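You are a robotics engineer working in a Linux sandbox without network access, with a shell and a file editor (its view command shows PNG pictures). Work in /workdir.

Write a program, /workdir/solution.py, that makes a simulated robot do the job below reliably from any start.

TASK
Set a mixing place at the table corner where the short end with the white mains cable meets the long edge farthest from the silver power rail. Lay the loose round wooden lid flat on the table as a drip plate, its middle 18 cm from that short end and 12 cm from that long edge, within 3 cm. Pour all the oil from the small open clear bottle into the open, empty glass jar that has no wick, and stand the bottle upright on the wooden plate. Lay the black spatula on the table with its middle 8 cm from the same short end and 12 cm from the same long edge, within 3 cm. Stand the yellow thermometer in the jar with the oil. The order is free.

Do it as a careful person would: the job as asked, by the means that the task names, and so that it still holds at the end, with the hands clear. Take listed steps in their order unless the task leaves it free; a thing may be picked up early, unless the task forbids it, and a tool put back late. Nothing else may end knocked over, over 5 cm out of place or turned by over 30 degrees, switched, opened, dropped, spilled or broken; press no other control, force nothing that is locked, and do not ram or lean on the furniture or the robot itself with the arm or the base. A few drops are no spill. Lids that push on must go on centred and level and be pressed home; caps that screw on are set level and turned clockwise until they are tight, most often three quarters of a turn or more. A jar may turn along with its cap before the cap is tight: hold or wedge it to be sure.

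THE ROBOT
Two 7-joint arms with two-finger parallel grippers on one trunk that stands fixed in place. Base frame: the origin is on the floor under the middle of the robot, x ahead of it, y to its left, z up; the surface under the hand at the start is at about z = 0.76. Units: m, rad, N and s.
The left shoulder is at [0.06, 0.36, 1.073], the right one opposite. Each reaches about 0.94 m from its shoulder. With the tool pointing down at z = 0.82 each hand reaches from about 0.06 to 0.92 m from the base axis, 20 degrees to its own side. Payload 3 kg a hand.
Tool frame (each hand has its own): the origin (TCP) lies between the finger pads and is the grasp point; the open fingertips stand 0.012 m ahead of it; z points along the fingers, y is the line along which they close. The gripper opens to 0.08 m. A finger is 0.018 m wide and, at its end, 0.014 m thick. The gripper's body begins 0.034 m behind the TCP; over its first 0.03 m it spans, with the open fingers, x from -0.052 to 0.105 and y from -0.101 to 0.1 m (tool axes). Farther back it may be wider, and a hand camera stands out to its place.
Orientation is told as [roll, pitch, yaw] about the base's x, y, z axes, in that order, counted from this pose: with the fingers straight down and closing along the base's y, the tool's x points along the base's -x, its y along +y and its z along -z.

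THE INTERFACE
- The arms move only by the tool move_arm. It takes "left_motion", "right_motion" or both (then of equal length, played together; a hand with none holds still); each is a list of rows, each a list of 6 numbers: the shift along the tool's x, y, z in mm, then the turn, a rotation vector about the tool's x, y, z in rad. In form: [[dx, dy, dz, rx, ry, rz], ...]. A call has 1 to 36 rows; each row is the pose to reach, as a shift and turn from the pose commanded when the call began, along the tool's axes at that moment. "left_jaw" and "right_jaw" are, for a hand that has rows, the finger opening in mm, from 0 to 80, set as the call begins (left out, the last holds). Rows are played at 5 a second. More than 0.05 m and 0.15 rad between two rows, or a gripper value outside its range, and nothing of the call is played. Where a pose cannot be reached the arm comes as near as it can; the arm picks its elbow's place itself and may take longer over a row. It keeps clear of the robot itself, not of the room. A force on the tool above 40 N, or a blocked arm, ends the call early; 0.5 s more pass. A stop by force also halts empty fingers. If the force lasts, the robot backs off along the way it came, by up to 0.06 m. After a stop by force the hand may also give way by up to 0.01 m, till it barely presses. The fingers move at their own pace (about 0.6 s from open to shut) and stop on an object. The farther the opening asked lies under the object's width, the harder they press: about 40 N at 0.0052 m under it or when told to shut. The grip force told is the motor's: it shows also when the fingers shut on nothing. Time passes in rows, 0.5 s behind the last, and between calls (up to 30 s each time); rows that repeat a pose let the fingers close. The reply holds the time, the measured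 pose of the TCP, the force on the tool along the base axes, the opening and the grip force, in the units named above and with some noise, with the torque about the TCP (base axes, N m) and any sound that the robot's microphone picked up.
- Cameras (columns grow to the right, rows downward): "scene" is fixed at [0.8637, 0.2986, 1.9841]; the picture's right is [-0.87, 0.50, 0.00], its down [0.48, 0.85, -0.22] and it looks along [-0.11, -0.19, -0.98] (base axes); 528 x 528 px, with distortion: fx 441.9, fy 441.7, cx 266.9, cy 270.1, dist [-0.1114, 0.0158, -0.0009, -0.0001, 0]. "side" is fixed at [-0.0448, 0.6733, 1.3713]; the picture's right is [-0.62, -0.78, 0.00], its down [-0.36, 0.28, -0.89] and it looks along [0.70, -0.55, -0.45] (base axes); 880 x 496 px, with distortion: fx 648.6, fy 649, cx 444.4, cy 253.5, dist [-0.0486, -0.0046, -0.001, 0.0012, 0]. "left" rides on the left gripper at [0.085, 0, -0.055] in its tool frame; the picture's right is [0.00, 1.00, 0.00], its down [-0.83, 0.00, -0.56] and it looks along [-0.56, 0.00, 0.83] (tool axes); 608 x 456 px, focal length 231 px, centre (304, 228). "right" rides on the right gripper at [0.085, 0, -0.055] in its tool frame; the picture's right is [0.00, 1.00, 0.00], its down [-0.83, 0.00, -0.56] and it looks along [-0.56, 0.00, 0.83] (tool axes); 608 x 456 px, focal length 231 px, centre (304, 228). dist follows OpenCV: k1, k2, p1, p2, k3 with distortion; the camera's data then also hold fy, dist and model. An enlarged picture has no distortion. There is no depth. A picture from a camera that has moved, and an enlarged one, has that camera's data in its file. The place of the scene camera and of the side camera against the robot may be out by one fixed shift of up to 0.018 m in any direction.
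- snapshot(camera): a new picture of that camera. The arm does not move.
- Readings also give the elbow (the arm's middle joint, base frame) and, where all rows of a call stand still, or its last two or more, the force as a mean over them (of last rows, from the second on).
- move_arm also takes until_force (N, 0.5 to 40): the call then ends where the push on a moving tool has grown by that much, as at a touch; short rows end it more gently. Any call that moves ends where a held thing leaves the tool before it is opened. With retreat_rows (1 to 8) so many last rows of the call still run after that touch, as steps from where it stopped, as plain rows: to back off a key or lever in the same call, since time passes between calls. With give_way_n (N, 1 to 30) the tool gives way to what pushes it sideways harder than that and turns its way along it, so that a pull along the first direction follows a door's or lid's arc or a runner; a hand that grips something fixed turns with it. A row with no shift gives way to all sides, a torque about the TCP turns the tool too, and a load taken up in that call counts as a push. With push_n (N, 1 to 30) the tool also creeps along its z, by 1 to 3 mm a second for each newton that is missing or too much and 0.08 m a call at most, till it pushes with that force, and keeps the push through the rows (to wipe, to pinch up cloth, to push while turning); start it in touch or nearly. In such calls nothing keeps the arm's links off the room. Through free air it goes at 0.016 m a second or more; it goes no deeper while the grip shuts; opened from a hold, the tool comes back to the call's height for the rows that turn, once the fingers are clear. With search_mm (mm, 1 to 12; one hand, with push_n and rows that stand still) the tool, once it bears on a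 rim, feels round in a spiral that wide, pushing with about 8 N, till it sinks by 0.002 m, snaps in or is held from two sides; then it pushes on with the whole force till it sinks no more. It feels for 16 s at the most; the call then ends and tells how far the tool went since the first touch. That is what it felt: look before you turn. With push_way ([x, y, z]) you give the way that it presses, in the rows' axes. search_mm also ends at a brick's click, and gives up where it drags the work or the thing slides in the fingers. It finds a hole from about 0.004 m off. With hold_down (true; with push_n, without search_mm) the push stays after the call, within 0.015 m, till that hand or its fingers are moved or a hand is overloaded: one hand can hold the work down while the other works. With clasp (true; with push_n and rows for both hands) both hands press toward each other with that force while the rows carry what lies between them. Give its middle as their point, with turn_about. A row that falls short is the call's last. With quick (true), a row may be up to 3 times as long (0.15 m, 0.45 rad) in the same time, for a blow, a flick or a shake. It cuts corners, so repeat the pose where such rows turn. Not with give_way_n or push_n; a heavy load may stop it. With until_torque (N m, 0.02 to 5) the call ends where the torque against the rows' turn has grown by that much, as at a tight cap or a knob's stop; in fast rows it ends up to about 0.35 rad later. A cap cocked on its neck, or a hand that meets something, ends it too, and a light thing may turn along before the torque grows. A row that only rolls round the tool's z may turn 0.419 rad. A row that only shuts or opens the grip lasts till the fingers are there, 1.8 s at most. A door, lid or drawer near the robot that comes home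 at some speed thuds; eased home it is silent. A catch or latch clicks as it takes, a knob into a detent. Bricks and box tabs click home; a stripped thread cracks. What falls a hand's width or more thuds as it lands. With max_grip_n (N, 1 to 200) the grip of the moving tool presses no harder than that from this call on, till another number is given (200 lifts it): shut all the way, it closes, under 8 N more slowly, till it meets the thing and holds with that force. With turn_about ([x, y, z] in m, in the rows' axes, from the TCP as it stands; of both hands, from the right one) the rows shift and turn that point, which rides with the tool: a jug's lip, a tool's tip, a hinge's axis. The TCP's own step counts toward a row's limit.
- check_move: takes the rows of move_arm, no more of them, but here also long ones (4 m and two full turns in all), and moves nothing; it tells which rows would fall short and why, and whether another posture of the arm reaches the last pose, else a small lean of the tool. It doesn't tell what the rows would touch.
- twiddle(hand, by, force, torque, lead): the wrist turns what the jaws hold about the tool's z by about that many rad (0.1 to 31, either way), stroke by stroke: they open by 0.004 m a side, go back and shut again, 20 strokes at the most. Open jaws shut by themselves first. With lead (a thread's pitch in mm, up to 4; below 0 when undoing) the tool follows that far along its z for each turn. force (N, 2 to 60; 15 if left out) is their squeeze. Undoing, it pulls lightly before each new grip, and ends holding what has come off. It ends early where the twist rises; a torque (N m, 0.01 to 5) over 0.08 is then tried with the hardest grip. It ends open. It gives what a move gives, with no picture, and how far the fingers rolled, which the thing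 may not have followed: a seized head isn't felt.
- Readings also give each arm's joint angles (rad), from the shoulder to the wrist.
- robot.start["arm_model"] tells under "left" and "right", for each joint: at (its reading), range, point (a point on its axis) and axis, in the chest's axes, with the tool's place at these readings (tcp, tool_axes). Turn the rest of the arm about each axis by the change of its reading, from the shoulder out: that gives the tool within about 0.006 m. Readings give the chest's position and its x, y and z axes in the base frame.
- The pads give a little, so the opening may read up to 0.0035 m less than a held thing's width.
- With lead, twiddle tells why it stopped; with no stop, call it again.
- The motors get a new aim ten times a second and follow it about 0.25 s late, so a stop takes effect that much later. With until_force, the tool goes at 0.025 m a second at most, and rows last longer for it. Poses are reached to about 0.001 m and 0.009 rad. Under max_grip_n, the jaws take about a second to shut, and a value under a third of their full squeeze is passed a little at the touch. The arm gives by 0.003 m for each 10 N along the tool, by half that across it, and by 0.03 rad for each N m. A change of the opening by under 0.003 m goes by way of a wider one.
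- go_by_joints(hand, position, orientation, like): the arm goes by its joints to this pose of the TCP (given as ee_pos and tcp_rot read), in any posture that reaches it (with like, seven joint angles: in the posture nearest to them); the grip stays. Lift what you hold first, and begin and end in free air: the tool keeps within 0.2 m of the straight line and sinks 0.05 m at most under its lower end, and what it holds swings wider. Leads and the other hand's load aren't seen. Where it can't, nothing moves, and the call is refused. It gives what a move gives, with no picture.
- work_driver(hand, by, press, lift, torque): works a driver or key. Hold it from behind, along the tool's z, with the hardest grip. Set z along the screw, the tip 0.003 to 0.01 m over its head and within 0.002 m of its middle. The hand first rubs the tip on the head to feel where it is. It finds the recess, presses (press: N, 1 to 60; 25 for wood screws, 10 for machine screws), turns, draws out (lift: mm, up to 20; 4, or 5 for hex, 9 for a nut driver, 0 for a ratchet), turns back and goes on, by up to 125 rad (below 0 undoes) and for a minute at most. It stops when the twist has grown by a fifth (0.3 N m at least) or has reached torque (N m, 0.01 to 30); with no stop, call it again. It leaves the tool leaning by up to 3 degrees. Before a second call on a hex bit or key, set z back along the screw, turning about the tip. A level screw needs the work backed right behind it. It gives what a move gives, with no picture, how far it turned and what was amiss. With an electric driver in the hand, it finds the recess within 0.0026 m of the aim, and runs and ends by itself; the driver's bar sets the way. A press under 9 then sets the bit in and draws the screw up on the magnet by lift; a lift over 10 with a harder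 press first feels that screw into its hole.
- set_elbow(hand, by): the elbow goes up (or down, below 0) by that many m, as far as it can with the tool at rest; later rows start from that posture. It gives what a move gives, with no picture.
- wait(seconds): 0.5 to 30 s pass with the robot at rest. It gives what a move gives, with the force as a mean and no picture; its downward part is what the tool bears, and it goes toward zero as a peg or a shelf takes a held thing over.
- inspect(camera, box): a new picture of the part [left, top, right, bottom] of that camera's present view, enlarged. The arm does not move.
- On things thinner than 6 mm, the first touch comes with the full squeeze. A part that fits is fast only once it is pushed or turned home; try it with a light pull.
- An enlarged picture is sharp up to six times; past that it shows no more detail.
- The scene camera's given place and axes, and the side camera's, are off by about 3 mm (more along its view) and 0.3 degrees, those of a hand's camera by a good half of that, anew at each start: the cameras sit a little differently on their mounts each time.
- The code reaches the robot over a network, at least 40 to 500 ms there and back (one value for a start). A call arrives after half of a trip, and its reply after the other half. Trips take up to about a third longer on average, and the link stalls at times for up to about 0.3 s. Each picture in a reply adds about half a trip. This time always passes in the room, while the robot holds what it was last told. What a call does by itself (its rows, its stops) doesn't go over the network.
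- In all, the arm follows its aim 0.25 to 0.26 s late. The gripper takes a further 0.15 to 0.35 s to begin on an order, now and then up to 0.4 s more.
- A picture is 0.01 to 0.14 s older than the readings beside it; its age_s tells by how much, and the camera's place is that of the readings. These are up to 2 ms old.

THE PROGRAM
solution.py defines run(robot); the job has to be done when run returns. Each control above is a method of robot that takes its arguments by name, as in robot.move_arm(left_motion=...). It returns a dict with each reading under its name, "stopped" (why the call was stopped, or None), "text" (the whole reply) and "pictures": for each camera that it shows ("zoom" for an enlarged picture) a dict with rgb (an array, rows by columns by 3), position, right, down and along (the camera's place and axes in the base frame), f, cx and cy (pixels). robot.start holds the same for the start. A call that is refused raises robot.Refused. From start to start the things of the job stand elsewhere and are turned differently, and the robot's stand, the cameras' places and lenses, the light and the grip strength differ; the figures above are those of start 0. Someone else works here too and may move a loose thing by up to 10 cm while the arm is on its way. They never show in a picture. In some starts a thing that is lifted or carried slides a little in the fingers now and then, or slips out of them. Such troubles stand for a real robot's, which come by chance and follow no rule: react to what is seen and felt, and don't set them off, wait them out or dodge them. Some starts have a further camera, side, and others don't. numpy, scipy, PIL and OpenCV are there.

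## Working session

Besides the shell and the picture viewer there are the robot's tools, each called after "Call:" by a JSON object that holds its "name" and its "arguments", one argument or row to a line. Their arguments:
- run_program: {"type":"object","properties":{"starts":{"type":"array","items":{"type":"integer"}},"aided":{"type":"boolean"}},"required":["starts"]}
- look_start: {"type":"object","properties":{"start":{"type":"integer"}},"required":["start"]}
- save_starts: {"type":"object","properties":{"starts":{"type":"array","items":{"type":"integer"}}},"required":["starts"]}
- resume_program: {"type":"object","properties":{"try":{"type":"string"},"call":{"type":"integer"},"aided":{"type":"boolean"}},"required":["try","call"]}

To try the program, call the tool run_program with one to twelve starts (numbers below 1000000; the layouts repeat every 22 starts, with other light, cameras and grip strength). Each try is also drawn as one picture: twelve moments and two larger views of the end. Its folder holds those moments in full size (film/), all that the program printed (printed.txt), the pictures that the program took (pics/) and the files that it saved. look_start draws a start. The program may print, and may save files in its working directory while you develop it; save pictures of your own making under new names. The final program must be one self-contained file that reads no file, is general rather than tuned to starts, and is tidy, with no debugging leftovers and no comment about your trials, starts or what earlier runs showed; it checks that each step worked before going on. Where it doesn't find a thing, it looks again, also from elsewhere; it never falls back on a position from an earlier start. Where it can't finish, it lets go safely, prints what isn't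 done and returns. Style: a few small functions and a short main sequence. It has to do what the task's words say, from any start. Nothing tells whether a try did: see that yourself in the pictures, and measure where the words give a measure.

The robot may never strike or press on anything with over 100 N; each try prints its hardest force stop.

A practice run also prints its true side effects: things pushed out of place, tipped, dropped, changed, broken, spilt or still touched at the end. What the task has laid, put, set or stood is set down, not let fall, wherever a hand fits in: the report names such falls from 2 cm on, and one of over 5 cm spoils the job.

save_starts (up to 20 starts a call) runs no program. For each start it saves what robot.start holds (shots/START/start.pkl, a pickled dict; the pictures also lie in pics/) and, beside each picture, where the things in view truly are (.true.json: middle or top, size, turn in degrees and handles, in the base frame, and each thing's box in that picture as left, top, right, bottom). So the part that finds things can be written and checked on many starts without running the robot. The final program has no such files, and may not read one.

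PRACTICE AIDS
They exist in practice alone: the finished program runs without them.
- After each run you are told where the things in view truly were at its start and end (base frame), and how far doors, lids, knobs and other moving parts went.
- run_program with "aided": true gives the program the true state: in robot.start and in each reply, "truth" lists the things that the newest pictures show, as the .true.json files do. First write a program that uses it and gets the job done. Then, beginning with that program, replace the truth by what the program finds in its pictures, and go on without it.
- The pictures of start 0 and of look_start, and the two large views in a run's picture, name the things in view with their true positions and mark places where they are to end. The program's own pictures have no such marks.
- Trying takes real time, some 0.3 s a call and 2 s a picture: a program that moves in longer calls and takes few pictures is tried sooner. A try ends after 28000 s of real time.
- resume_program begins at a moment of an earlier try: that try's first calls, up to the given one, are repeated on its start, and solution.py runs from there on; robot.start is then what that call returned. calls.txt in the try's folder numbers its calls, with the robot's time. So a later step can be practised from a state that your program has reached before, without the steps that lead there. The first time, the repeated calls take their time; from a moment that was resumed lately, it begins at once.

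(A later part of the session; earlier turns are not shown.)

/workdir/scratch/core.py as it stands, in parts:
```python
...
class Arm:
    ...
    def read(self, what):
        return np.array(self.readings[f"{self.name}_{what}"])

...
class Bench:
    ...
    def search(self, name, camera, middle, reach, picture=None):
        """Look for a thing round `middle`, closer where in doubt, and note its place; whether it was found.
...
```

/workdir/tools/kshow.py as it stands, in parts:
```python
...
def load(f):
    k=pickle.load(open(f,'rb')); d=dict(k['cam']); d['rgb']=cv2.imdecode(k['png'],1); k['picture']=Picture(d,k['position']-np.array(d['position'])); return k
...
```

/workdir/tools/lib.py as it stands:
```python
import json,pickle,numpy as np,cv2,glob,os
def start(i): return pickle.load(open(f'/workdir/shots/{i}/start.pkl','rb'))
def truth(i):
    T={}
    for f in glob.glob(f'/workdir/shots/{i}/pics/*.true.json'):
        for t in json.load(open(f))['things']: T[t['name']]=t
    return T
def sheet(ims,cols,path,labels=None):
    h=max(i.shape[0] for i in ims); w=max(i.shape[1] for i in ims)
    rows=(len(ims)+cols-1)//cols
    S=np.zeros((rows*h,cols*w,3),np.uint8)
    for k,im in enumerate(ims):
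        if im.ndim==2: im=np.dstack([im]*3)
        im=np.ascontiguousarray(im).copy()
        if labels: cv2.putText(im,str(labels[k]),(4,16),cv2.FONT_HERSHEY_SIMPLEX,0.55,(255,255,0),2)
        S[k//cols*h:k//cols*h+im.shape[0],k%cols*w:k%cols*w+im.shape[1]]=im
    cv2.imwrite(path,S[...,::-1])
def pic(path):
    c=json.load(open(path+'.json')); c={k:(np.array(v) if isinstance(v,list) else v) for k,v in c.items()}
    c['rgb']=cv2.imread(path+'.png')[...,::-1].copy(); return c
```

```bash
cd /workdir; cat src/d_bench.py src/z_dev.py src/zz_drop.py; cat tools/brief.py; ls runs | tail -30
```

```text
# ---------------------------------------------------------------- the bench

GOALS = {"lid": (0.18, 0.12), "spatula": (0.08, 0.12)}
WORK_AREA = (0.32, 0.22)
LOOKOUTS = ((0.25, 0.15), (0.45, 0.3), (0.2, 0.4), (0.55, 0.12))
ON_PLATE = np.array([0, 0, 0.017, 0])


class Bench:
    """The table, what is known of the things on it, and the means to look at them."""

    def __init__(self, robot):
        self.robot, readings = robot, dict(robot.start)
        self.arms = [Arm(robot, name, readings) for name in HANDS]
        self.cameras = {name: Picture(robot.start["pictures"][name]) for name in ("scene", *HANDS)}
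        self.shifts = {arm.name: hand_camera_shift(self.cameras[arm.name], arm.pose, arm.read("finger_gap"))
                       for arm in self.arms}
        self.shifts["scene"] = scene_camera_shift(self.cameras["scene"], [self.cameras[name] for name in HANDS])
        self.corner = self.along = self.across = None
        self.places, self.fixtures, self.set_down = {}, [], set()
        self.held, self.tippings, self.poured, self.standing = None, 0, False, False

    def other(self, arm):
        return self.arms[1 - self.arms.index(arm)]

    def at(self, from_short_end, from_long_edge):
        """A place on the table, turned along the short end."""
        return np.array([*(self.corner + from_short_end * self.along + from_long_edge * self.across),
                         np.arctan2(self.across[1], self.across[0])])

    def on_table(self, point):
        return min((point[:3] - self.corner) @ self.along, (point[:3] - self.corner) @ self.across) > 0.02

    def obstacles(self, *but):
        """Upright cylinders (x, y, radius, top) round all that stands on the table."""
        things = self.fixtures + [thing for thing in self.places.items() if thing[0] not in (*but, "spatula")]
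        return [(*place[:2], KINDS[name].radius, place[2] + KINDS[name].height) for name, place in things]

    def zoom(self, camera, middle, radius, height=0.1):
        """A new picture, enlarged to an upright cylinder."""
        points = placed(np.vstack([ring(1000 * radius, 1000 * z, 16)[:, 0] for z in (0, height)]), [*middle[:3], 0])
        if camera in HANDS:
            arm = self.arms[HANDS.index(camera)]
            points = from_tool(arm.first_pose, to_tool(arm.pose, points))
        at, size = self.cameras[camera].pixels(points), self.cameras[camera].size
        low = np.clip([at.real.min(), at.imag.min()], 0, size * 5 // 6)
        high = np.clip([at.real.max(), at.imag.max()], low + size // 6, size)
        data = self.robot.inspect(camera=camera, box=[int(edge) for edge in (*low, *high)])["pictures"]["zoom"]
        return Picture(data, self.shifts[camera] * (np.array(data["right"]) if camera in HANDS else 1))

    def in_sight(self, picture, name, place):
        """Whether a thing at this place would be neither behind a fixture nor the very thing that is held."""
        sight = np.linspace(picture.position, place[:3] + [0, 0, KINDS[name].height], 100)
        in_hand = (self.held and name != "lid" and apart(place, self.held[0].pose) < 0.045
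                   and apart(place, self.places[name]) > 0.012)
        return not in_hand and clearance(sight, self.obstacles(*self.places)).min() > -0.02

    def search(self, name, camera, middle, reach, picture=None):
        """Look for a thing round `middle`, closer where in doubt, and note its place; whether it was found.

        A sighting from afar that only confirms the known place leaves that as it is.
        """
        kind = kind_at(name, middle)
        picture = picture or self.zoom(camera, middle, reach + kind.extent, kind.height)
        found = [(place, fit) for place, fit in find(picture, name, middle, reach) if self.in_sight(picture, name, place)]
        if found and found[0][1] < max([kind.least_fit] + [fit + 0.15 for _, fit in found[1:]]):
            found = [closer for place, fit in found[:3] if fit > 0.4 for closer in
                     find(self.zoom(camera, place, kind.extent + 0.03, kind.height), name, place, 0.014)[:1]]
        place, fit = max(found, key=lambda candidate: candidate[1], default=(None, 0))
        if fit < kind.least_fit:
            return False
        from_afar = np.linalg.norm(picture.position - place[:3]) > 0.5
        if not (from_afar and name in self.places and difference(place, self.places[name]) < 0.012):
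            self.places[name] = place
        return True

    def recheck(self, name, cameras, reach=0.125):
        """Look for a thing round its last place with one camera after another; whether it was found."""
        place = self.places[name]
        reach = min(reach, 0.03) if place[2] > TABLE + 0.01 else reach
        return any(self.search(name, camera, place, reach) for camera in cameras)

    def park(self, arm):
        """Bring a hand out of the way, to where its camera overlooks the work."""
        home = np.array([0.42, 0.5 * arm.side, TABLE + 0.36, -arm.side * deg(70), deg(-20)])
        if np.abs(arm.aim - home).max() > 0.01:
            route = [raised(arm.aim, SAFE), home]
            if not arm.reaches(route) or arm.move(route, jaw=0.08):
                arm.swing_to(home)
            arm.readings.update(self.robot.set_elbow(hand=arm.name, by=0.2))

    def viewpoints(self):
        """One camera after another, the hands' also from over the table."""
        yield from ("scene", *HANDS)
        for lookout in LOOKOUTS:
            point = self.at(*lookout)
            arm = self.arms[int(point[1] < 0)]
            pose = np.array([*point[:2], TABLE + 0.33, -arm.side * deg(30), deg(25)])
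            self.park(self.other(arm))
            if arm.reaches([pose]):
                arm.go([pose])
                yield arm.name

    def find_table(self):
        for camera in ("scene", *HANDS):
            data = self.robot.snapshot(camera=camera)["pictures"][camera]
            frame = find_corner(Picture(data, self.shifts["scene"] * (camera == "scene")))
            if frame:
                self.corner, self.along, self.across = frame
                return
        raise Trouble("the table's corner was not found")

    def find_fixtures(self, picture):
        """Note the melters and closed jars, which the hands have to keep clear of."""
        tops = [place[:3] + [0, 0, KINDS[name].height] for name, place in self.places.items()]
        for name in ("melter", "closed jar"):
            for place, fit in find(picture, name, self.at(*WORK_AREA), 0.5):
                top = place[:3] + [0, 0, KINDS[name].height]
                if fit > KINDS[name].least_fit and all(abs(picture.pixels(top) - picture.pixels(other)) > 15 for other in tops):
                    self.fixtures.append((name, place))
                    tops.append(top)

    def thermometer_in_jar(self):
        """Whether two cameras agree on a yellow head in the air beside the jar's mouth."""
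        jar = self.places["jar"]
        spots = placed(box_grid((-0.1, -0.1, 0.1), (0.1, 0.1, 0.16), 0.006), jar)[:, None]
        return sum(is_yellow(self.zoom(camera, jar, 0.11, 0.17).colours(spots)) for camera in ("scene", *HANDS)).max() > 1.8

    def locate(self, name, overview):
        """Look for a thing where it was, then all over the table and from elsewhere; forget it if it is not found."""
        if name in self.places and self.search(name, "scene", self.places[name], 0.02, overview):
            return
        self.places.pop(name, None)
        for camera in self.viewpoints():
            if self.search(name, camera, self.at(*WORK_AREA), 0.45, overview if camera == "scene" else None):
                break
        if name == "bottle" and self.bottle_offset() < 0.04:
            self.search(name, camera, self.places["lid"] + ON_PLATE, 0.04)
        for arm in self.arms:
            self.park(arm)

    def survey(self):
        """With both hands out of the way, see where all the things are."""
        for arm in self.arms:
            self.park(arm)
        if self.corner is None:
            self.find_table()
        overview = self.zoom("scene", self.at(*WORK_AREA), 0.45)
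        self.locate("lid", overview)
        if not self.fixtures:
            self.find_fixtures(overview)
        for name in ("jar", "bottle", "spatula"):
            self.locate(name, overview)
        self.standing = self.poured and "jar" in self.places and self.thermometer_in_jar()
        if not self.standing:
            self.locate("thermometer", overview)

    def bottle_offset(self):
        """How far the bottle stands from the plate's middle."""
        return apart(self.places["bottle"], self.places["lid"]) if {"bottle", "lid"} <= set(self.places) else np.inf

    def undone(self):
        """The things that are not yet as the task wants them."""
        done = {name: name in self.places and apart(self.places[name], self.at(*goal)) < 0.018 for name, goal in GOALS.items()}
        done.update(bottle=self.poured and self.bottle_offset() < 0.014, thermometer=self.standing)
        return [name for name in done if not (done[name] and name in self.set_down)]




# ---------------------------------------------------------------- development only
import pickle as _pickle, time as _time, sys as _sys
_NAMES = {"lid": "wooden lid", "jar": "candle jar", "bottle": "oil bottle", "thermometer": "thermometer", "spatula": "spatula"}
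_LOG = open('log.txt', 'w', buffering=1)
def _say(*a): print(*a, file=_LOG)
def _true_place(t, n):
    p = np.array([*t['centre'][:2], TABLE]); a = deg(t.get('yaw', 0))
    if n == 'thermometer': a -= np.pi / 2; p = p - 0.069 * heading(a)
    return np.array([*p, a if KINDS[n].long else 0])
class Spy:
    def __init__(s, robot):
        s.r = robot; s.start = robot.start; s.Refused = robot.Refused; s.n = 0; s.known = {}; s.note('start', {}, robot.start)
    def note(s, name, kw, r):
        ch = []
        for t in r.get('truth', []):
            if t['name'] in _NAMES.values():
                o = s.known.get(t['name'])
                if o is None or np.abs(np.subtract(o['centre'], t['centre'])).max() > 0.0015 or abs(o.get('tilt', 0) - t.get('tilt', 0)) > 1:
                    ch.append(f"{t['name']} {t['centre']} y{t.get('yaw')} t{t.get('tilt')}")
                s.known[t['name']] = t
        line = f"{s.n} t={r.get('t')} {name} " + ' '.join(f'{k}={v}' for k, v in kw.items() if not k.endswith('_motion'))
        if name == 'move_arm':
            for h in [h for h in HANDS if h + '_motion' in kw]:
                line += f" {h}[{len(kw[h+'_motion'])}] p{r[h+'_ee_pos']} r{r[h+'_tcp_rot']} F{r[h+'_contact_force']} gap {r[h+'_finger_gap']} g{r[h+'_grip_force']} q{r[h+'_joint angles']}"
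        if name in ('set_elbow', 'go_by_joints'): h = kw['hand']; line += f" p{r[h+'_ee_pos']} r{r[h+'_tcp_rot']} q{r[h+'_joint angles']}"
        if name == 'wait': line += f" F{r['left_contact_force']} {r['right_contact_force']} T{r['left_wrist_torque']} {r['right_wrist_torque']}"
        if name == 'check_move': line += ' ' + r['text']
        else:
            extra = [l for l in r.get('text', '').split('\n') if not l.startswith(('left', 'right', 'chest', 't:', 'stopped', 'stops so')) and 'of its own' not in l]
            if extra: line += ' TEXT ' + '|'.join(extra)
        if r.get('stopped'): line += f" STOPPED {r['stopped']}"
        if ch: line += '\n      TRUTH ' + '; '.join(ch)
        _say(line)
    def __getattr__(s, name):
        def call(**kw):
            try: r = getattr(s.r, name)(**kw)
            except s.Refused as e: _say('REFUSED', name, e); raise
            s.n += 1; s.note(name, kw, r); return r
        return call
_spy = None
_find, _find_hold, _run, _plan_grasp, _plan_carry, _survey = find, find_hold, run, plan_grasp, plan_carry, Bench.survey
def _keep(kind, picture, **kw):
    _pickle.dump(dict(kind=kind, cam={k: v for k, v in picture.data.items() if k != 'rgb'}, position=picture.position, png=cv2.imencode('.png', picture.data['rgb'])[1], truth=dict(_spy.known), **kw), open(f'k_{_spy.n:03d}_{kind}_{kw["name"][:4]}.pkl', 'wb'))
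def find(picture, name, middle, reach):
    t = _time.time(); r = _find(picture, name, middle, reach); line = f'   FIND {name} d={np.linalg.norm(picture.position - middle[:3]):.2f} reach={reach} fits ' + '/'.join(f'{f:.2f}' for _, f in r[:3])
    if r and _NAMES.get(name) in _spy.known:
        e = r[0][0] - _true_place(_spy.known[_NAMES[name]], name)
        line += f' err right {1000 * e[:3] @ picture.axes[:, 0] if abs(e[2]) < 1e-6 else 0:.1f} xy {1000 * e[0]:.1f},{1000 * e[1]:.1f}' + (f' a {np.degrees(wrapped(e[3])):.1f}' if KINDS[name].long else '')
    elif r: line += f' at {np.round(r[0][0], 3)}'
    _say(line + f' {_time.time() - t:.1f}s'); _keep('find', picture, name=name, middle=middle, reach=reach); return r
def find_hold(picture, pose, name, hold):
    r = _find_hold(picture, pose, name, hold); d = r[0] - hold
    _say(f'   HOLD {name} fit {r[1]:.2f} change mm {np.round(d[:3] * 1000, 1)} deg {np.round(np.degrees(d[3:]), 1)} now {np.round(r[0], 4)}'); _keep('hold', picture, name=name, pose=pose, hold=hold); return r
def plan_grasp(bench, name, legs):
    t = _time.time(); r = _plan_grasp(bench, name, legs); _say(f'   GRASP {name} {r[0].name} {np.round(r[1], 3)} angle {r[2]:.2f} {_time.time() - t:.0f}s'); return r
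def plan_carry(bench, leg, **goal):
    t = _time.time(); r = _plan_carry(bench, leg, **goal); _say(f'   CARRY {leg.__name__} z {r[0][2]:.3f} mid {np.round(r[1][:2], 3)} to {np.round(r[3], 3)} {_time.time() - t:.0f}s'); return r
_oil_tint = oil_tint
def oil_tint(bench):
    r = _oil_tint(bench); _say(f'   TINT {r:.3f}'); return r
def _survey2(self):
    _survey(self); _say('   SURVEY undone', self.undone(), 'corner', np.round(self.corner, 3), 'fixtures', [(n, np.round(p[:2], 3).tolist()) for n, p in self.fixtures], 'shifts', {k: np.round(v, 4).tolist() for k, v in self.shifts.items()})
Bench.survey = _survey2
_init = Trouble.__init__
Trouble.__init__ = lambda self, *a: (_say('   TROUBLE', *a), _init(self, *a))[1]
def run(robot):
    global _spy
    _spy = Spy(robot); _run(_spy)
_DROP = {'thermometer': (0.043, 0.047, 0.62, 0.8)}
_move = Arm.move
def _dropping(self, route, step=0.035, turn=0.12, jaw=None, **options):
    gap = float(self.read('finger_gap')); rng = np.random.default_rng(int(self.first_pose[0] * 1e4))
    for name, (low, high, a, b) in list(_DROP.items()):
        if self.holding and low < gap < high and len(route) == 4:
            del _DROP[name]
            poses = sweep([self.aim, *route], step, turn)
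            _move(self, poses[:max(2, int(len(poses) * rng.uniform(a, b)))], step=step * 1.01, turn=turn * 1.01)
            self.grip(0.08); self.take_up_aim(self.aim[3]); _say('   TROUBLE rehearsed drop from', self.aim[2] - TABLE)
            return 'rehearsed drop'
    return _move(self, route, step, turn, jaw, **options)
Arm.move = _dropping
import sys,re,glob,numpy as np
LEAST=dict(lid=.6,jar=.62,bottle=.6,spatula=.68,thermometer=.5)
SHORT='-s' in sys.argv
for pre in [a for a in sys.argv[1:] if a!='-s']:
  for d in sorted(glob.glob(f'/workdir/runs/{pre}*')):
    print('==',d.split('/')[-1],end=' '); last=''; out=[]; seen=set(); n=0; held=False; pos={}; cur='-'
    for l in open(d+'/log.txt'):
        l=l.rstrip()
        m=re.match(r'(\d+) t=(\S+) (\S+)',l)
        if m:
            n=int(m[1]); last=l
            g=re.search(r'gap (\S+) g(\S+)',l)
            if g: held=float(g[2])>5
            if 'STOPPED' in l and 'as much as was asked' not in l: out.append(f'\n  {n} '+re.sub(r' q\[.*?\]','',l)[:330])
            elif 'STOPPED' in l: out.append(f'[{n} touch z{re.search(r" p.(.*?)]",l)[1].split(",")[2]}]')
            elif '_jaw=0 ' in l: out.append(f'[{n} gap {g[1]}]')
            if 'TEXT' in l and m[3]=='move_arm' and 'STOPPED' not in l: out.append(f'[{n} {l.split("TEXT")[1][:100]}]')
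        elif 'TROUBLE' in l or 'REFUSED' in l: out.append(f'\n  {n} !! '+l.strip()[:200])
        elif 'GRASP' in l:
            w=l.split(); cur=w[1]; v=re.findall(r'-?\d+\.\d*',l); out.append(f'\n  {n} {w[1]} {w[2]} x{float(v[0]):.3f} yaw{np.degrees(float(v[3])+float(v[5])):.0f} p{np.degrees(float(v[4])):.0f}')
        elif 'TINT' in l: out.append('tint'+l.split()[1])
        elif 'HOLD' in l:
            v=re.findall(r'-?\d+\.\d*',l); out.append(f'[hold {v[0]} {v[1]},{v[2]},{v[3]} {v[5]}d]')
        elif 'FIND' in l:
            m=re.match(r' +FIND (\w+) d=(\S+) reach=(\S+) fits (\S*)(?: err right \S+ xy (\S+),(\S+))?',l)
            if m and m[1] in LEAST and m[4]:
                f=[float(x) for x in m[4].split('/')]; e=np.hypot(float(m[5]),float(m[6])) if m[5] else 0; dd=float(m[2])
                if f[0]>LEAST[m[1]]-.04 and e>(4 if dd<.25 else 8 if dd<.5 else 14) and (m[1],round(e/3)) not in seen: seen.add((m[1],round(e/3))); out.append(f'<{n} {m[1]} d{dd} {m[4][:9]} ERR{e:.0f}>')
                elif f[0]<LEAST[m[1]]+.04 and e<14 and not(m[1]=='bottle' and m[3]=='0.02') and (dd<.5 or not held) and (m[1],m[3],dd>1) not in seen: seen.add((m[1],m[3],dd>1)); out.append(f'<{n} {m[1]} d{dd} r{m[3]} LOW {m[4][:9]} e{e:.0f}>')
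        elif 'TRUTH' in l:
            for nm,c in re.findall(r'([a-z][a-z ]+) \[(.*?)\]',l[12:]):
                c=np.array(eval(c)); mine=held and cur in nm
                if nm in pos and not mine and np.linalg.norm(c-pos[nm])>(0.006 if not(cur=='thermometer'==nm and c[2]>.82) else 0.04): out.append(f'{{{n} MOVED {nm} {np.round(c-pos[nm],3)} t{re.search(nm+r".*? t(-?[0-9.]+)",l)[1]}}}')
                pos[nm]=c
    txt=' '.join(out)
    if SHORT: txt=' '.join(re.findall(r'\{[^}]*\}|<[^>]*>|\d+ !! [^\n]{0,110}|STOPPED[^\n]{0,100}',txt))+' tints '+' '.join(re.findall(r'tint(\S+)',txt))
    print(txt)
018_start24
018_start25
018_start26
018_start27
018_start28
018_start29
018_start30
018_start31
019_start29
019_start32
019_start33
019_start34
019_start35
019_start36
019_start37
019_start38
020_start39
020_start40
020_start41
020_start42
020_start43
021_start39
021_start40
021_start41
021_start42
022_start41
022_start43
022_start44
022_start45
022_start46
```

```bash
cd /workdir; python3 tools/brief.py 022_start43 022_start44 022_start45 022_start46
```

```text
== 022_start43 
  9 lid right x0.000 yaw64 p0 [18 gap 0.0724] [24 touch z 0.7764] 
  33 spatula left x0.015 yaw-45 p15 {37 MOVED candle jar [-0.044 -0.06   0.   ] t0} [42 gap 0.0099] 
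  57 bottle left x0.002 yaw-193 p62 [66 gap 0.039] [hold 1.12 0.8,-0.2,-3. -0.d] <72 jar d0.23 0.85/0.60 ERR4> tint0.333 [hold 1.13 1.9,0.5,-3.7 -0.d] tint0.188 [hold 1.11 2.6,-0.2,-4.1 -0.d] [94 touch z 0.8521] 
  106 thermometer left x0.000 yaw-44 p8 [115 gap 0.0443] [120  heard: thud] {120 MOVED thermometer [ 0.153 -0.141 -0.112] t96} 
  120 !! TROUBLE rehearsed drop from 0.16549999999999998 
  120 !! TROUBLE the left hand did not get there: rehearsed drop <130 thermometer d1.28 0.96 ERR119> 
  131 thermometer left x0.000 yaw-52 p0 <134 thermometer d0.34 0.80 ERR125> <136 thermometer d0.16 0.62/0.58 ERR97> <137 thermometer d0.18 0.63 ERR99> <138 thermometer d0.17 0.58/0.51 ERR113> 
  142 thermometer left x0.000 yaw-52 p24 <147 thermometer d0.16 0.64/0.54 ERR109> 
  152 thermometer left x0.000 yaw-52 p24 <159 thermometer d0.16 0.58/0.56 ERR110> 
  162 thermometer left x0.000 yaw-52 p24 <171 thermometer d0.36 0.84/0.60 ERR122> 
  172 thermometer left x0.000 yaw-52 p24 
  181 !! TROUBLE the thermometer does not stay where it is seen 
  189 thermometer left x0.000 yaw-52 p24 
  199 thermometer left x0.000 yaw-53 p24 
  209 thermometer left x0.000 yaw-52 p24 
  219 thermometer left x0.000 yaw-52 p24 
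  229 thermometer left x0.000 yaw-53 p24 
  238 !! TROUBLE the thermometer does not stay where it is seen 
  246 thermometer left x0.000 yaw-53 p24 
  256 thermometer left x0.000 yaw-52 p24 
  266 thermometer left x0.000 yaw-53 p24 
  276 thermometer left x0.000 yaw-52 p24 
  286 thermometer left x0.000 yaw-52 p24 
  295 !! TROUBLE the thermometer does not stay where it is seen 
  303 thermometer left x0.000 yaw-53 p24 
  313 thermometer left x0.000 yaw-52 p24 <320 thermometer d0.14 0.55/0.43 ERR106> 
  325 thermometer left x0.000 yaw-52 p24 
  335 thermometer left x0.000 yaw-53 p24 
  345 thermometer left x0.000 yaw-52 p24 
  354 !! TROUBLE the thermometer does not stay where it is seen
== 022_start44 
  9 lid right x0.000 yaw64 p0 [18 gap 0.0724] 
  33 spatula left x0.015 yaw-45 p0 [42 gap 0.01] 
  58 bottle right x0.002 yaw163 p62 [67 gap 0.0387] [hold 1.15 0.,-2.,-4.9 -0.d] tint0.178 [hold 1.15 0.4,-2.2,-4.9 -0.d] tint0.029 [hold 1.16 1.5,-1.5,-6.4 -0.d] [hold 1.20 1.1,-1.8,-6.7 -0.d] [100 touch z 0.8521] 
  112 thermometer left x0.000 yaw-42 p8 [121 gap 0.0445] 
  124 !! TROUBLE no free way to carry the thermometer 
  127 !! TROUBLE no free way to carry the thermometer 
  139 thermometer left x0.000 yaw-43 p8 [148 gap 0.0444] 
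  151 !! TROUBLE no free way to carry the thermometer 
  154 !! TROUBLE no free way to carry the thermometer 
  166 thermometer left x0.000 yaw-45 p8 [175 gap 0.0446] 
  178 !! TROUBLE no free way to carry the thermometer 
  181 !! TROUBLE no free way to carry the thermometer 
  193 thermometer left x0.000 yaw-45 p0 [202 gap 0.0443] 
  204 !! TROUBLE no free way to carry the thermometer 
  206 !! TROUBLE no free way to carry the thermometer 
  218 thermometer left x0.000 yaw-45 p0 [227 gap 0.0441] 
  229 !! TROUBLE no free way to carry the thermometer 
  231 !! TROUBLE no free way to carry the thermometer
== 022_start45 
  9 lid right x0.000 yaw62 p0 [18 gap 0.0724] 
  33 spatula left x-0.030 yaw-45 p0 [42 gap 0.0119] 
  57 bottle left x0.002 yaw-190 p62 [66 gap 0.039] [hold 1.21 0.4,0.,-2.6 -0.d] tint0.381 [hold 1.21 0.,0.8,-3.7 -0.d] tint0.204 [hold 1.22 0.,0.5,-4.5 -0.d] [94 touch z 0.8544] {95 MOVED oil bottle [ 0.005  0.003 -0.003] t0} 
  106 thermometer left x0.000 yaw-43 p0 [115 gap 0.0443] [120  heard: click, thud] {120 MOVED thermometer [ 0.026  0.052 -0.113] t87} 
  120 !! TROUBLE rehearsed drop from 0.17179999999999995 
  120 !! TROUBLE the left hand did not get there: rehearsed drop <130 thermometer d1.32 0.78 ERR136> 
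  130 !! TROUBLE no free way to grasp the thermometer 
  134 !! TROUBLE no free way to grasp the thermometer 
  138 !! TROUBLE no free way to grasp the thermometer 
  142 !! TROUBLE no free way to grasp the thermometer
== 022_start46 
  9 lid right x0.000 yaw74 p0 [18 gap 0.0723] [24 touch z 0.7769] 
  33 spatula left x0.015 yaw-45 p0 [42 gap 0.0104] [49 touch z 0.7753] 
  58 bottle left x0.002 yaw-193 p62 [67 gap 0.0393] [hold 1.31 0.,0.,-4.1 -0.d] tint0.046 [hold 1.25 -0.4,0.,-5.2 -0.d] tint-0.004 [hold 1.17 1.5,0.2,-3. -0.d] [95 touch z 0.8555] {96 MOVED oil bottle [ 0.004  0.006 -0.003] t0} 
  107 thermometer left x0.000 yaw-42 p0 [116 gap 0.0445] [121  heard: thud] {121 MOVED thermometer [ 0.178 -0.093 -0.138] t97} 
  121 !! TROUBLE rehearsed drop from 0.19999999999999996 
  121 !! TROUBLE the left hand did not get there: rehearsed drop <131 thermometer d1.3 0.82 ERR113> 
  132 thermometer left x0.000 yaw-130 p0 <137 thermometer d0.16 0.71/0.71 ERR116> <139 thermometer d0.18 0.71 ERR144> <141 thermometer d0.14 0.80/0.62 ERR131> 
  144 thermometer left x0.000 yaw-129 p0 <149 thermometer d0.16 0.79/0.74 ERR142> 
  154 thermometer left x0.000 yaw-129 p0 <160 thermometer d0.18 0.77 ERR146> 
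  164 thermometer left x0.000 yaw-130 p0 
  174 thermometer left x0.000 yaw-130 p0 
  185 !! TROUBLE the thermometer does not stay where it is seen 
  193 thermometer left x0.000 yaw-129 p0 
  203 thermometer left x0.000 yaw-130 p0 
  213 thermometer left x0.000 yaw-130 p0 
  223 thermometer left x0.000 yaw-130 p0 
  233 thermometer left x0.000 yaw-130 p0 
  244 !! TROUBLE the thermometer does not stay where it is seen 
  252 thermometer left x0.000 yaw-129 p0 
  262 thermometer left x0.000 yaw-130 p0 
  272 thermometer left x0.000 yaw-130 p0 <280 thermometer d0.15 0.61 ERR106> 
  283 thermometer left x0.000 yaw-130 p0 
  293 thermometer left x0.000 yaw-130 p0 <301 thermometer d0.15 0.61 ERR107> 
  303 !! TROUBLE the thermometer does not stay where it is seen 
  311 thermometer left x0.000 yaw-130 p0 
  321 thermometer left x0.000 yaw-130 p0 
  331 thermometer left x0.000 yaw-130 p0 
  341 thermometer left x0.000 yaw-129 p0 
  353 thermometer left x0.000 yaw-129 p0 
  364 !! TROUBLE the thermometer does not stay where it is seen
```

```bash
cd /workdir; grep -n -A60 "GRASP thermometer" runs/022_start44/log.txt | sed -E 's/ q\[[^]]*\]//' | cut -c1-330 | head -48
```

```text
196:   GRASP thermometer left [0.    0.    0.018 3.142 0.14 ] angle -3.88 10s
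197-113 t=240.0 move_arm left_jaw=66.0 left[2] p[0.4208, 0.4992, 1.1197] r[-0.003, -0.353, -1.223] F[0.4, 0.0, 1.0] gap 0.066 g0.0
198-114 t=243.4 move_arm  left[14] p[0.757, 0.2056, 1.0292] r[-0.002, 0.138, -0.743] F[0.1, 0.1, 0.3] gap 0.066 g0.0
199-115 t=None inspect camera=left box=[87, 0, 524, 316]
200-   FIND thermometer d=0.34 reach=0.125 fits 0.90 err right -1.0 xy -1.1,-0.3 a 0.9 0.4s
201-116 t=246.4 move_arm  left[9] p[0.7539, 0.2051, 0.8382] r[-0.005, 0.138, -0.771] F[-0.4, -0.5, 0.5] gap 0.066 g0.0
202-117 t=None inspect camera=left box=[0, 0, 608, 409]
203-   FIND thermometer d=0.16 reach=0.035 fits 0.92 err right -0.1 xy -1.1,1.0 a 1.6 0.5s
204-118 t=249.1 move_arm  left[7] p[0.7528, 0.2097, 0.8127] r[-0.005, 0.138, -0.763] F[-1.3, 0.0, -0.3] gap 0.066 g0.1
205-119 t=None inspect camera=left box=[0, 0, 608, 438]
206-   FIND thermometer d=0.14 reach=0.02 fits 0.92 err right 0.3 xy -1.0,1.4 a 1.6 0.7s
207-120 t=252.9 move_arm until_force=3 left[13] p[0.749, 0.2116, 0.7785] r[-0.005, 0.138, -0.763] F[0.5, -0.6, 0.4] gap 0.066 g0.0
208-121 t=255.5 move_arm left_jaw=0 max_grip_n=200 left[7] p[0.749, 0.2115, 0.7786] r[-0.007, 0.138, -0.763] F[0.0, -0.5, 0.5] gap 0.0445 g36.3
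209-122 t=None inspect camera=scene box=[185, 173, 286, 275]
210-   FIND jar d=1.29 reach=0.125 fits 0.45/0.37/0.29 err right 119.5 xy 97.1,80.0 0.2s
211-123 t=None inspect camera=scene box=[253, 189, 341, 277]
212-   FIND jar d=1.30 reach=0.014 fits 0.35 err right 119.3 xy 96.8,80.2 0.1s
213-124 t=None inspect camera=scene box=[188, 245, 276, 333]
214-   FIND bottle d=1.27 reach=0.03 fits 0.88/0.26 err right 0.0 xy -1.3,-0.3 0.2s
215-   TROUBLE no free way to carry the thermometer
216-125 t=None inspect camera=scene box=[185, 173, 286, 275]
217-   FIND jar d=1.29 reach=0.125 fits 0.44/0.40/0.30 err right 119.5 xy 97.1,80.0 0.2s
218-126 t=None inspect camera=scene box=[253, 189, 341, 277]
219-   FIND jar d=1.30 reach=0.014 fits 0.34 err right 119.4 xy 96.8,80.5 0.1s
220-127 t=None inspect camera=scene box=[188, 245, 276, 333]
221-   FIND bottle d=1.27 reach=0.03 fits 0.88/0.25 err right 0.0 xy -1.6,-0.3 0.2s
222-   TROUBLE no free way to carry the thermometer
223-128 t=259.0 move_arm until_force=3 left[2] p[0.749, 0.2116, 0.7786] r[-0.007, 0.138, -0.763] F[0.5, 0.4, -0.3] gap 0.0445 g36.1
224-129 t=261.4 move_arm left_jaw=66.0 max_grip_n=200 left[7] p[0.749, 0.2116, 0.7786] r[-0.005, 0.138, -0.763] F[-0.3, 0.3, -0.9] gap 0.0665 g0.1
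225-130 t=263.6 move_arm  left[8] p[0.7507, 0.2097, 0.7993] r[-0.007, 0.138, -0.763] F[0.5, -0.3, -0.4] gap 0.0665 g0.0
226-131 t=266.9 move_arm  left[13] p[0.755, 0.2075, 1.0294] r[-0.007, 0.138, -0.763] F[0.6, 0.5, 0.0] gap 0.0665 g0.0
227-132 t=None check_move  every row is in reach
228-133 t=271.0 move_arm left_jaw=80.0 left[15] p[0.4215, 0.5014, 1.1197] r[-0.004, -0.353, -1.222] F[-0.5, 0.5, -0.1] gap 0.0802 g0.0
229-134 t=272.4 set_elbow hand=left by=0.2 p[0.4217, 0.5015, 1.1198] r[-0.004, -0.353, -1.224]
230-135 t=None inspect camera=scene box=[118, 132, 408, 421]
231-   FIND lid d=1.28 reach=0.02 fits 1.12 err right -0.5 xy -0.6,0.2 0.1s
232-   FIND jar d=1.29 reach=0.02 fits 0.90 err right -0.2 xy -0.7,1.2 0.0s
233-   FIND bottle d=1.27 reach=0.02 fits 0.72 err right 0.0 xy -0.8,0.5 0.0s
234-   FIND spatula d=1.30 reach=0.02 fits 1.01 err right -0.4 xy -1.0,1.6 a -0.1 0.3s
235-136 t=None inspect camera=scene box=[195, 179, 283, 267]
236-137 t=None inspect camera=left box=[214, 176, 318, 289]
237-138 t=None inspect camera=right box=[322, 242, 423, 318]
238-   FIND thermometer d=1.30 reach=0.02 fits 0.82 err right 0.6 xy -0.0,1.7 a 3.0 0.2s
239-   SURVEY undone ['thermometer'] corner [ 0.225 -0.046  0.76 ] fixtures [('melter', [0.846, -0.061]), ('melter', [0.932, 0.147]), ('closed jar', [0.846, 0.073])] shifts {'left': 0.0009, 'right': 0.0006, 'scene': [-0.016, -0.008, 0.012]}
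240-139 t=None check_move  every row is in reach
241:   GRASP thermometer left [0.    0.    0.018 3.142 0.14 ] angle -3.90 10s
242-140 t=279.8 move_arm left_jaw=66.0 left[2] p[0.4216, 0.5016, 1.12] r[-0.004, -0.353, -1.224] F[0.2, -0.4, 0.7] gap 0.066 g0.0
243-141 t=283.4 move_arm  left[14] p[0.755, 0.2063, 1.0284] r[-0.004, 0.138, -0.761] F[0.2, -0.3, 0.2] gap 0.066 g0.0
```

```bash
cd /workdir; grep -E "^(113|114|116|118|120|121) " runs/022_start44/log.txt | cut -c1-330; grep TRUTH runs/022_start44/log.txt | head -1 | cut -c1-600; cat tools/plan_all.py; ls runs/022_start44 | head -20; python3 -c "
import pickle;s=pickle.load(open('shots/0/start.pkl','rb'));print(s['arm_model']['left']['range'])"
```

```text
113 t=240.0 move_arm left_jaw=66.0 left[2] p[0.4208, 0.4992, 1.1197] r[-0.003, -0.353, -1.223] F[0.4, 0.0, 1.0] gap 0.066 g0.0 q[-2.84, 0.682, 2.438, 2.466, -0.073, 1.21, -1.484]
114 t=243.4 move_arm  left[14] p[0.757, 0.2056, 1.0292] r[-0.002, 0.138, -0.743] F[0.1, 0.1, 0.3] gap 0.066 g0.0 q[-2.414, -0.81, 2.34, 1.169, 0.466, 1.478, -0.742]
116 t=246.4 move_arm  left[9] p[0.7539, 0.2051, 0.8382] r[-0.005, 0.138, -0.771] F[-0.4, -0.5, 0.5] gap 0.066 g0.0 q[-2.381, -1.033, 2.377, 1.335, 0.634, 1.161, -0.836]
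118 t=249.1 move_arm  left[7] p[0.7528, 0.2097, 0.8127] r[-0.005, 0.138, -0.763] F[-1.3, 0.0, -0.3] gap 0.066 g0.1 q[-2.391, -1.07, 2.389, 1.337, 0.656, 1.127, -0.841]
120 t=252.9 move_arm until_force=3 left[13] p[0.749, 0.2116, 0.7785] r[-0.005, 0.138, -0.763] F[0.5, -0.6, 0.4] gap 0.066 g0.0 q[-2.398, -1.119, 2.409, 1.34, 0.686, 1.08, -0.853]
121 t=255.5 move_arm left_jaw=0 max_grip_n=200 left[7] p[0.749, 0.2115, 0.7786] r[-0.007, 0.138, -0.763] F[0.0, -0.5, 0.5] gap 0.0445 g36.3 q[-2.398, -1.119, 2.409, 1.34, 0.686, 1.08, -0.853]
      TRUTH wooden lid [0.643, -0.163, 0.771] y-135.0 t0; oil bottle [0.746, 0.004, 0.805] y-43.0 t0; candle jar [0.47, 0.146, 0.8] y145.0 t0; spatula [0.62, 0.166, 0.765] y-45.0 t4; thermometer [0.701, 0.26, 0.775] y-135.0 t90
import sys; sys.path.insert(0,'/workdir/tools'); sys.path.insert(0,'/workdir/scratch')
from mock import *
import core as S, io, contextlib, time
from core import *
NAMES = {"lid": "wooden lid", "jar": "candle jar", "bottle": "oil bottle", "thermometer": "thermometer", "spatula": "spatula"}
def true_frame(T):
    t=T['class table']; a=deg(t['yaw'])+np.pi; u=heading(a); v=heading(a-np.pi/2)
    return np.array([*t['top'][:2],TABLE])-0.99*u-0.341*v,u,v
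def true_place(T,n):
    t=T[NAMES[n]]; p=np.array([*t['centre'][:2],TABLE]); a=deg(t.get('yaw',0))
    if n=='thermometer': a-=np.pi/2; p=p-0.069*heading(a)
    if n=='bottle' and t['centre'][2]>0.815: p[2]+=0.017
    return np.array([*p,a if KINDS[n].long else 0])
def search(self,name,camera,middle,reach,picture=None): self.places[name]=true_place(self.robot.T,name); return True
def table(self):
    self.corner,self.along,self.across=true_frame(self.robot.T)
    self.fixtures=[('melter',self.at(.427,.452)),('melter',self.at(.632,.366)),('closed jar',self.at(.521,.358))]
Bench.search=search; Bench.find_table=table; Bench.zoom=lambda *a,**k:None; Bench.find_fixtures=lambda *a:None
Bench.thermometer_in_jar=lambda s: s.robot.T['thermometer']['centre'][2]>0.8
S.oil_tint=lambda b:-b.tippings; S.find_hold=lambda p,pose,n,h:(h,1); S.scene_camera_shift=lambda *a:np.zeros(3); S.hand_camera_shift=lambda *a:0
out=[]
_r=S.ranked; _pc=S.plan_carry; _pg=S.plan_grasp; last=[0]
def ranked(*a):
    r=_r(*a); last[0]=r[0][0] if r else -1; return r
def pc(b,leg,**g):
    z=b.held[0].aim[2]; r=_pc(b,leg,**g); 
    if np.abs(r[3]-b.held[0].aim).max()>0.025: out.append(f'{leg.__name__[3:]}{last[0]:.1f}^{r[0][2]-TABLE-b.held[2][2]:.2f}')
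    return r
def pg(b,n,l):
    r=_pg(b,n,l); out.append(f'| {n[:3]} {r[0].name[0]} y{np.degrees(r[1][3]+r[2]):.0f} p{np.degrees(r[1][4]):.0f}'); return r
S.ranked=ranked; S.plan_carry=pc; S.plan_grasp=pg
def one(i,T=None):
    out.clear(); b=io.StringIO(); t=time.time(); m=Mock(S,i,T)
    with contextlib.redirect_stdout(b): S.run(m)
    print(i,f'{time.time()-t:.0f}s',' '.join(out),b.getvalue().replace('The mixing place is set.','').replace('\n','; '),f'IKmiss {m.worst:.3f}' if m.worst>0.002 else '',flush=True)
if __name__=='__main__':
    for i in map(int,sys.argv[1:]): one(i)
calls.txt
film
film.png
k_008_find_bott.pkl
k_008_find_clos.pkl
k_008_find_jar.pkl
k_008_find_lid.pkl
k_008_find_melt.pkl
k_008_find_spat.pkl
k_008_find_ther.pkl
k_012_find_lid.pkl
k_014_find_lid.pkl
k_016_find_lid.pkl
k_019_find_jar.pkl
k_020_find_bott.pkl
k_028_find_lid.pkl
k_032_find_bott.pkl
k_032_find_jar.pkl
k_032_find_lid.pkl
k_032_find_spat.pkl
[[-2.86234, 2.86234], [-1.72788, 1.72788], [-2.86234, 2.86234], [0.10472, 3.03687], [-2.86234, 2.86234], [-0.57596, 3.12414], [-3.64774, 2.07694]]
```

```bash
cd /workdir; grep -E "left\[|hand=left" runs/022_start44/log.txt | sed -E 's/ F\[[^]]*\]//; s/move_arm//' | cut -c1-220 | head -24; echo; python3 - <<'E'
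import glob,re,numpy as np
for d in sorted(glob.glob('/workdir/runs/0*')):
    try: L=open(d+'/log.txt').read().split('\n')
    except: continue
    out={}
    for l in L:
        m=re.search(r'(left|right)(?:\[| by| position).* q\[(.*?)\]',l)
        if m:
            q=np.array(eval(m[2])); out.setdefault(m[1],[]).append(q)
    s=''
    for h,q in out.items():
        q=np.array(q)
        if np.abs(q[:,0]).max()>1.7 or np.abs(q[:,2]).max()>1.7: s+=f' {h} q1 {q[:,0].min():.1f}..{q[:,0].max():.1f} q3 {q[:,2].min():.1f}..{q[:,2].max():.1f}'
    if s: print(d[-12:],s)
E
```

```text
2 t=4.0  left_jaw=80.0 left[13] p[0.4195, 0.4991, 1.1197] r[-0.002, -0.349, -1.222] gap 0.0799 g0.1 q[0.098, -0.6, -0.536, 2.47, 0.059, 1.21, -1.6]
3 t=5.5 set_elbow hand=left by=0.2 p[0.4199, 0.4986, 1.1198] r[-0.002, -0.347, -1.22] q[-0.374, -0.511, -0.131, 2.461, 0.295, 1.251, -1.81]
34 t=68.8  left_jaw=36.0 left[2] p[0.4196, 0.499, 1.1196] r[-0.002, -0.347, -1.22] gap 0.0362 g0.1 q[-0.372, -0.511, -0.134, 2.461, 0.295, 1.251, -1.808]
35 t=72.2   left[13] p[0.6287, 0.1546, 1.0293] r[-0.002, 0.002, -0.786] gap 0.0362 g0.0 q[-0.096, 0.232, 0.473, 1.908, -0.122, 1.033, -0.356]
37 t=75.5   left[9] p[0.6283, 0.1517, 0.8366] r[-0.002, 0.002, -0.786] gap 0.0362 g0.1 q[-0.045, 0.557, 0.401, 1.997, -0.344, 0.656, -0.206]
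39 t=78.1   left[7] p[0.6252, 0.1542, 0.8109] r[-0.002, 0.0, -0.794] gap 0.0362 g0.0 q[-0.031, 0.602, 0.377, 2.002, -0.374, 0.607, -0.197]
41 t=81.9  until_force=3 left[13] p[0.6265, 0.1546, 0.7759] r[-0.002, 0.002, -0.794] gap 0.0362 g0.1 q[-0.002, 0.679, 0.339, 1.976, -0.407, 0.553, -0.176]
42 t=84.3  left_jaw=0 max_grip_n=200 left[7] p[0.6265, 0.1546, 0.776] r[-0.002, 0.0, -0.792] gap 0.01 g35.8 q[-0.002, 0.679, 0.339, 1.976, -0.407, 0.553, -0.176]
46 t=90.7   left[22] p[0.4927, 0.0479, 0.8361] r[-0.002, 0.002, -2.36] gap 0.0099 g36.4 q[-0.166, 0.504, 0.756, 2.244, -0.623, 0.609, -1.304]
47 t=95.7   left[22] p[0.3592, -0.0599, 0.7985] r[0.004, 0.002, 2.363] gap 0.0099 g36.2 q[-0.04, 0.712, 0.916, 2.251, -0.995, 0.663, -2.304]
48 t=96.7   left[2] p[0.3592, -0.0598, 0.7986] r[0.002, 0.002, 2.363] gap 0.0099 g35.9 q[-0.04, 0.714, 0.916, 2.251, -0.993, 0.663, -2.304]
49 t=100.8  until_force=3 left[17] p[0.3584, -0.0606, 0.7762] r[0.002, 0.002, 2.363] gap 0.0099 g36.0 q[-0.003, 0.764, 0.867, 2.229, -1.058, 0.648, -2.264]
50 t=103.2  left_jaw=36.0 max_grip_n=200 left[7] p[0.3587, -0.0604, 0.7757] r[0.002, 0.002, 2.363] gap 0.0361 g0.1 q[-0.002, 0.766, 0.866, 2.229, -1.059, 0.648, -2.262]
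51 t=105.6   left[9] p[0.3586, -0.061, 0.7967] r[0.002, 0.002, 2.363] gap 0.0361 g0.0 q[-0.04, 0.724, 0.918, 2.246, -1.007, 0.67, -2.293]
52 t=109.1   left[14] p[0.3588, -0.0608, 1.0301] r[0.002, 0.002, 2.363] gap 0.0361 g0.0 q[-0.658, 0.482, 1.71, 2.21, -0.548, 1.07, -2.567]
55 t=116.0  left_jaw=80.0 left[25] p[0.4205, 0.4996, 1.1198] r[-0.003, -0.353, -1.222] gap 0.0798 g0.0 q[-2.421, 1.037, 2.166, 2.442, -0.48, 1.332, -1.119]
56 t=117.5 set_elbow hand=left by=0.2 p[0.4206, 0.4989, 1.1195] r[-0.002, -0.351, -1.223] q[-2.855, 0.675, 2.45, 2.468, -0.063, 1.21, -1.492]
113 t=240.0  left_jaw=66.0 left[2] p[0.4208, 0.4992, 1.1197] r[-0.003, -0.353, -1.223] gap 0.066 g0.0 q[-2.84, 0.682, 2.438, 2.466, -0.073, 1.21, -1.484]
114 t=243.4   left[14] p[0.757, 0.2056, 1.0292] r[-0.002, 0.138, -0.743] gap 0.066 g0.0 q[-2.414, -0.81, 2.34, 1.169, 0.466, 1.478, -0.742]
116 t=246.4   left[9] p[0.7539, 0.2051, 0.8382] r[-0.005, 0.138, -0.771] gap 0.066 g0.0 q[-2.381, -1.033, 2.377, 1.335, 0.634, 1.161, -0.836]
118 t=249.1   left[7] p[0.7528, 0.2097, 0.8127] r[-0.005, 0.138, -0.763] gap 0.066 g0.1 q[-2.391, -1.07, 2.389, 1.337, 0.656, 1.127, -0.841]
120 t=252.9  until_force=3 left[13] p[0.749, 0.2116, 0.7785] r[-0.005, 0.138, -0.763] gap 0.066 g0.0 q[-2.398, -1.119, 2.409, 1.34, 0.686, 1.08, -0.853]
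121 t=255.5  left_jaw=0 max_grip_n=200 left[7] p[0.749, 0.2115, 0.7786] r[-0.007, 0.138, -0.763] gap 0.0445 g36.3 q[-2.398, -1.119, 2.409, 1.34, 0.686, 1.08, -0.853]
128 t=259.0  until_force=3 left[2] p[0.749, 0.2116, 0.7786] r[-0.007, 0.138, -0.763] gap 0.0445 g36.1 q[-2.398, -1.119, 2.409, 1.34, 0.686, 1.08, -0.853]

s/009_start8  left q1 -0.0..2.8 q3 -2.5..0.2
s/010_start9  left q1 -2.3..0.7 q3 -0.3..2.1
s/013_start0  left q1 0.2..2.8 q3 -2.2..0.0
/016_start19  left q1 -2.8..0.9 q3 -0.6..2.4
/018_start23  left q1 -2.9..0.8 q3 -0.7..2.4
/019_start35  left q1 -2.8..0.6 q3 -0.7..2.4
/019_start38  left q1 -2.8..0.6 q3 -0.5..2.4
/021_start39  left q1 -2.8..0.6 q3 -0.7..2.4
/021_start40  left q1 -2.8..0.6 q3 -0.6..2.4
/021_start41  left q1 -2.8..0.9 q3 -0.6..2.4
/021_start42  left q1 -2.9..0.7 q3 -0.7..2.4
/022_start41  left q1 -1.7..0.9 q3 -0.6..1.8
/022_start44  left q1 -2.9..0.1 q3 -0.5..2.5
```

```bash
cd /workdir; awk '/^120 /,/^152 /' runs/022_start43/log.txt | grep -E "FIND therm|TRUTH|GRASP|left\[" | sed -E 's/ F\[.*//' | cut -c1-200; cat tools/kshow.py; grep -c go_by_joints runs/0*/log.txt | grep -v ":0"
```

```text
120 t=283.0 move_arm left_jaw=80.0 max_grip_n=200 left[7] p[0.4973, 0.1363, 0.9255] r[0.002, -0.431, -1.412]
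      TRUTH thermometer [0.643, 0.049, 0.775] y158.0 t96
121 t=285.5 move_arm left_jaw=66.0 max_grip_n=200 left[7] p[0.4973, 0.1363, 0.9255] r[0.002, -0.431, -1.412]
122 t=288.3 move_arm  left[9] p[0.4963, 0.1453, 0.9451] r[0.002, -0.431, -1.412]
123 t=290.4 move_arm  left[6] p[0.4936, 0.1608, 1.0303] r[0.002, -0.431, -1.412]
125 t=294.4 move_arm left_jaw=80.0 left[13] p[0.4204, 0.4999, 1.1212] r[0.002, -0.344, -1.225]
   FIND thermometer d=1.30 reach=0.02 fits  0.0s
   FIND thermometer d=1.28 reach=0.45 fits 0.96 err right -92.8 xy -18.4,117.1 a -120.0 2.3s
   GRASP thermometer left [0.    0.    0.018 0.    0.   ] angle -0.91 18s
132 t=307.8 move_arm left_jaw=66.0 left[2] p[0.4205, 0.4995, 1.1212] r[0.003, -0.344, -1.225]
133 t=311.5 move_arm  left[14] p[0.6003, 0.1026, 1.0301] r[0.0, 0.002, -0.909]
   FIND thermometer d=0.34 reach=0.125 fits 0.80 err right 56.9 xy -23.3,122.7 a -120.0 1.1s
135 t=315.9 move_arm  left[9] p[0.5916, 0.1073, 0.8383] r[0.0, 0.002, -0.909]
   FIND thermometer d=0.16 reach=0.035 fits 0.62/0.58/0.44 err right 64.7 xy 6.5,97.1 a -111.8 1.2s
   FIND thermometer d=0.18 reach=0.014 fits 0.63 err right 67.1 xy 8.0,99.1 a -113.0 0.9s
   FIND thermometer d=0.17 reach=0.014 fits 0.58/0.51 err right 60.0 xy -11.0,112.0 a -111.1 1.0s
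   FIND thermometer d=0.15 reach=0.014 fits 0.59/0.44 err right 60.3 xy -10.8,112.2 a -111.4 1.0s
140 t=324.7 move_arm  left[7] p[0.5922, 0.1066, 1.0304] r[0.0, 0.0, -0.909]
   FIND thermometer d=0.35 reach=0.125 fits 0.80 err right 56.7 xy -23.6,122.9 a -119.8 0.9s
   GRASP thermometer left [0.    0.    0.019 0.    0.419] angle -0.90 12s
143 t=332.8 move_arm left_jaw=66.0 left[2] p[0.5923, 0.1068, 1.03] r[0.0, 0.002, -0.909]
144 t=334.7 move_arm  left[5] p[0.6093, 0.0883, 1.0301] r[0.003, 0.422, -0.904]
   FIND thermometer d=0.36 reach=0.125 fits 0.83 err right 57.7 xy -20.4,119.5 a -120.5 1.0s
146 t=338.9 move_arm  left[9] p[0.6122, 0.0856, 0.8329] r[0.005, 0.422, -0.918]
   FIND thermometer d=0.16 reach=0.035 fits 0.64/0.54 err right 56.1 xy -11.9,108.3 a -119.3 1.1s
   FIND thermometer d=0.16 reach=0.014 fits 0.64 err right 55.9 xy -12.1,108.3 a -119.3 0.8s
   FIND thermometer d=0.16 reach=0.014 fits 0.64/0.56 err right 55.9 xy -12.1,108.3 a -119.3 0.8s
150 t=345.6 move_arm  left[7] p[0.6121, 0.0848, 1.0313] r[0.005, 0.421, -0.918]
   FIND thermometer d=0.36 reach=0.125 fits 0.85 err right 56.2 xy -20.3,119.6 a -120.0 0.8s
import sys; sys.path.insert(0,'/workdir/tools'); sys.path.insert(0,'/workdir/scratch')
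from lib import *
import core as S
from core import *
def load(f):
    k=pickle.load(open(f,'rb')); d=dict(k['cam']); d['rgb']=cv2.imdecode(k['png'],1); k['picture']=Picture(d,k['position']-np.array(d['position'])); return k
def draw(im,P,strokes,col):
    for a in P.pixels(strokes): cv2.circle(im,(int(a.mean().real+.5),int(a.mean().imag+.5)),2,col,-1)
def render(f,W=450,marks=True):
    k=load(f); P=k['picture']; im=P.data['rgb'].copy(); lab=os.path.basename(f)[2:-4]
    if k['kind']=='find':
        r=find(P,k['name'],k['middle'],k['reach'])
        for (pl,fit),col in zip(r[:2],((255,0,0),(0,128,255))):
            pl=pl.copy()
            if not KINDS[k['name']].long: pl[3]=np.arctan2(P.position[1]-pl[1],P.position[0]-pl[0])
            if marks: draw(im,P,placed(KINDS[k['name']].outline,pl),col)
            lab+=f' {fit:.2f}'
    else:
        h,fit=find_hold(P,k['pose'],k['name'],k['hold']); o=HELD_OUTLINES[k['name']][0][1]; lab+=f' {fit:.2f}'
        if marks: draw(im,P,from_tool(k['pose'],to_tool(h,o.reshape(-1,3))).reshape(-1,2,3),(255,0,0))
    s=min(W/im.shape[1],W/im.shape[0]); return cv2.resize(im,None,fx=s,fy=s,interpolation=cv2.INTER_AREA),lab
if __name__=='__main__':
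    fs=[]
    for a in sys.argv[1:]:
        run,ids=a.split(':')
        for i in ids.split(','): fs+=sorted(glob.glob(f'/workdir/runs/{run}/k_{i}*.pkl'))
    R=[render(f) for f in fs]; sheet([r[0] for r in R],3,'/workdir/view/a.png',[r[1] for r in R])
```

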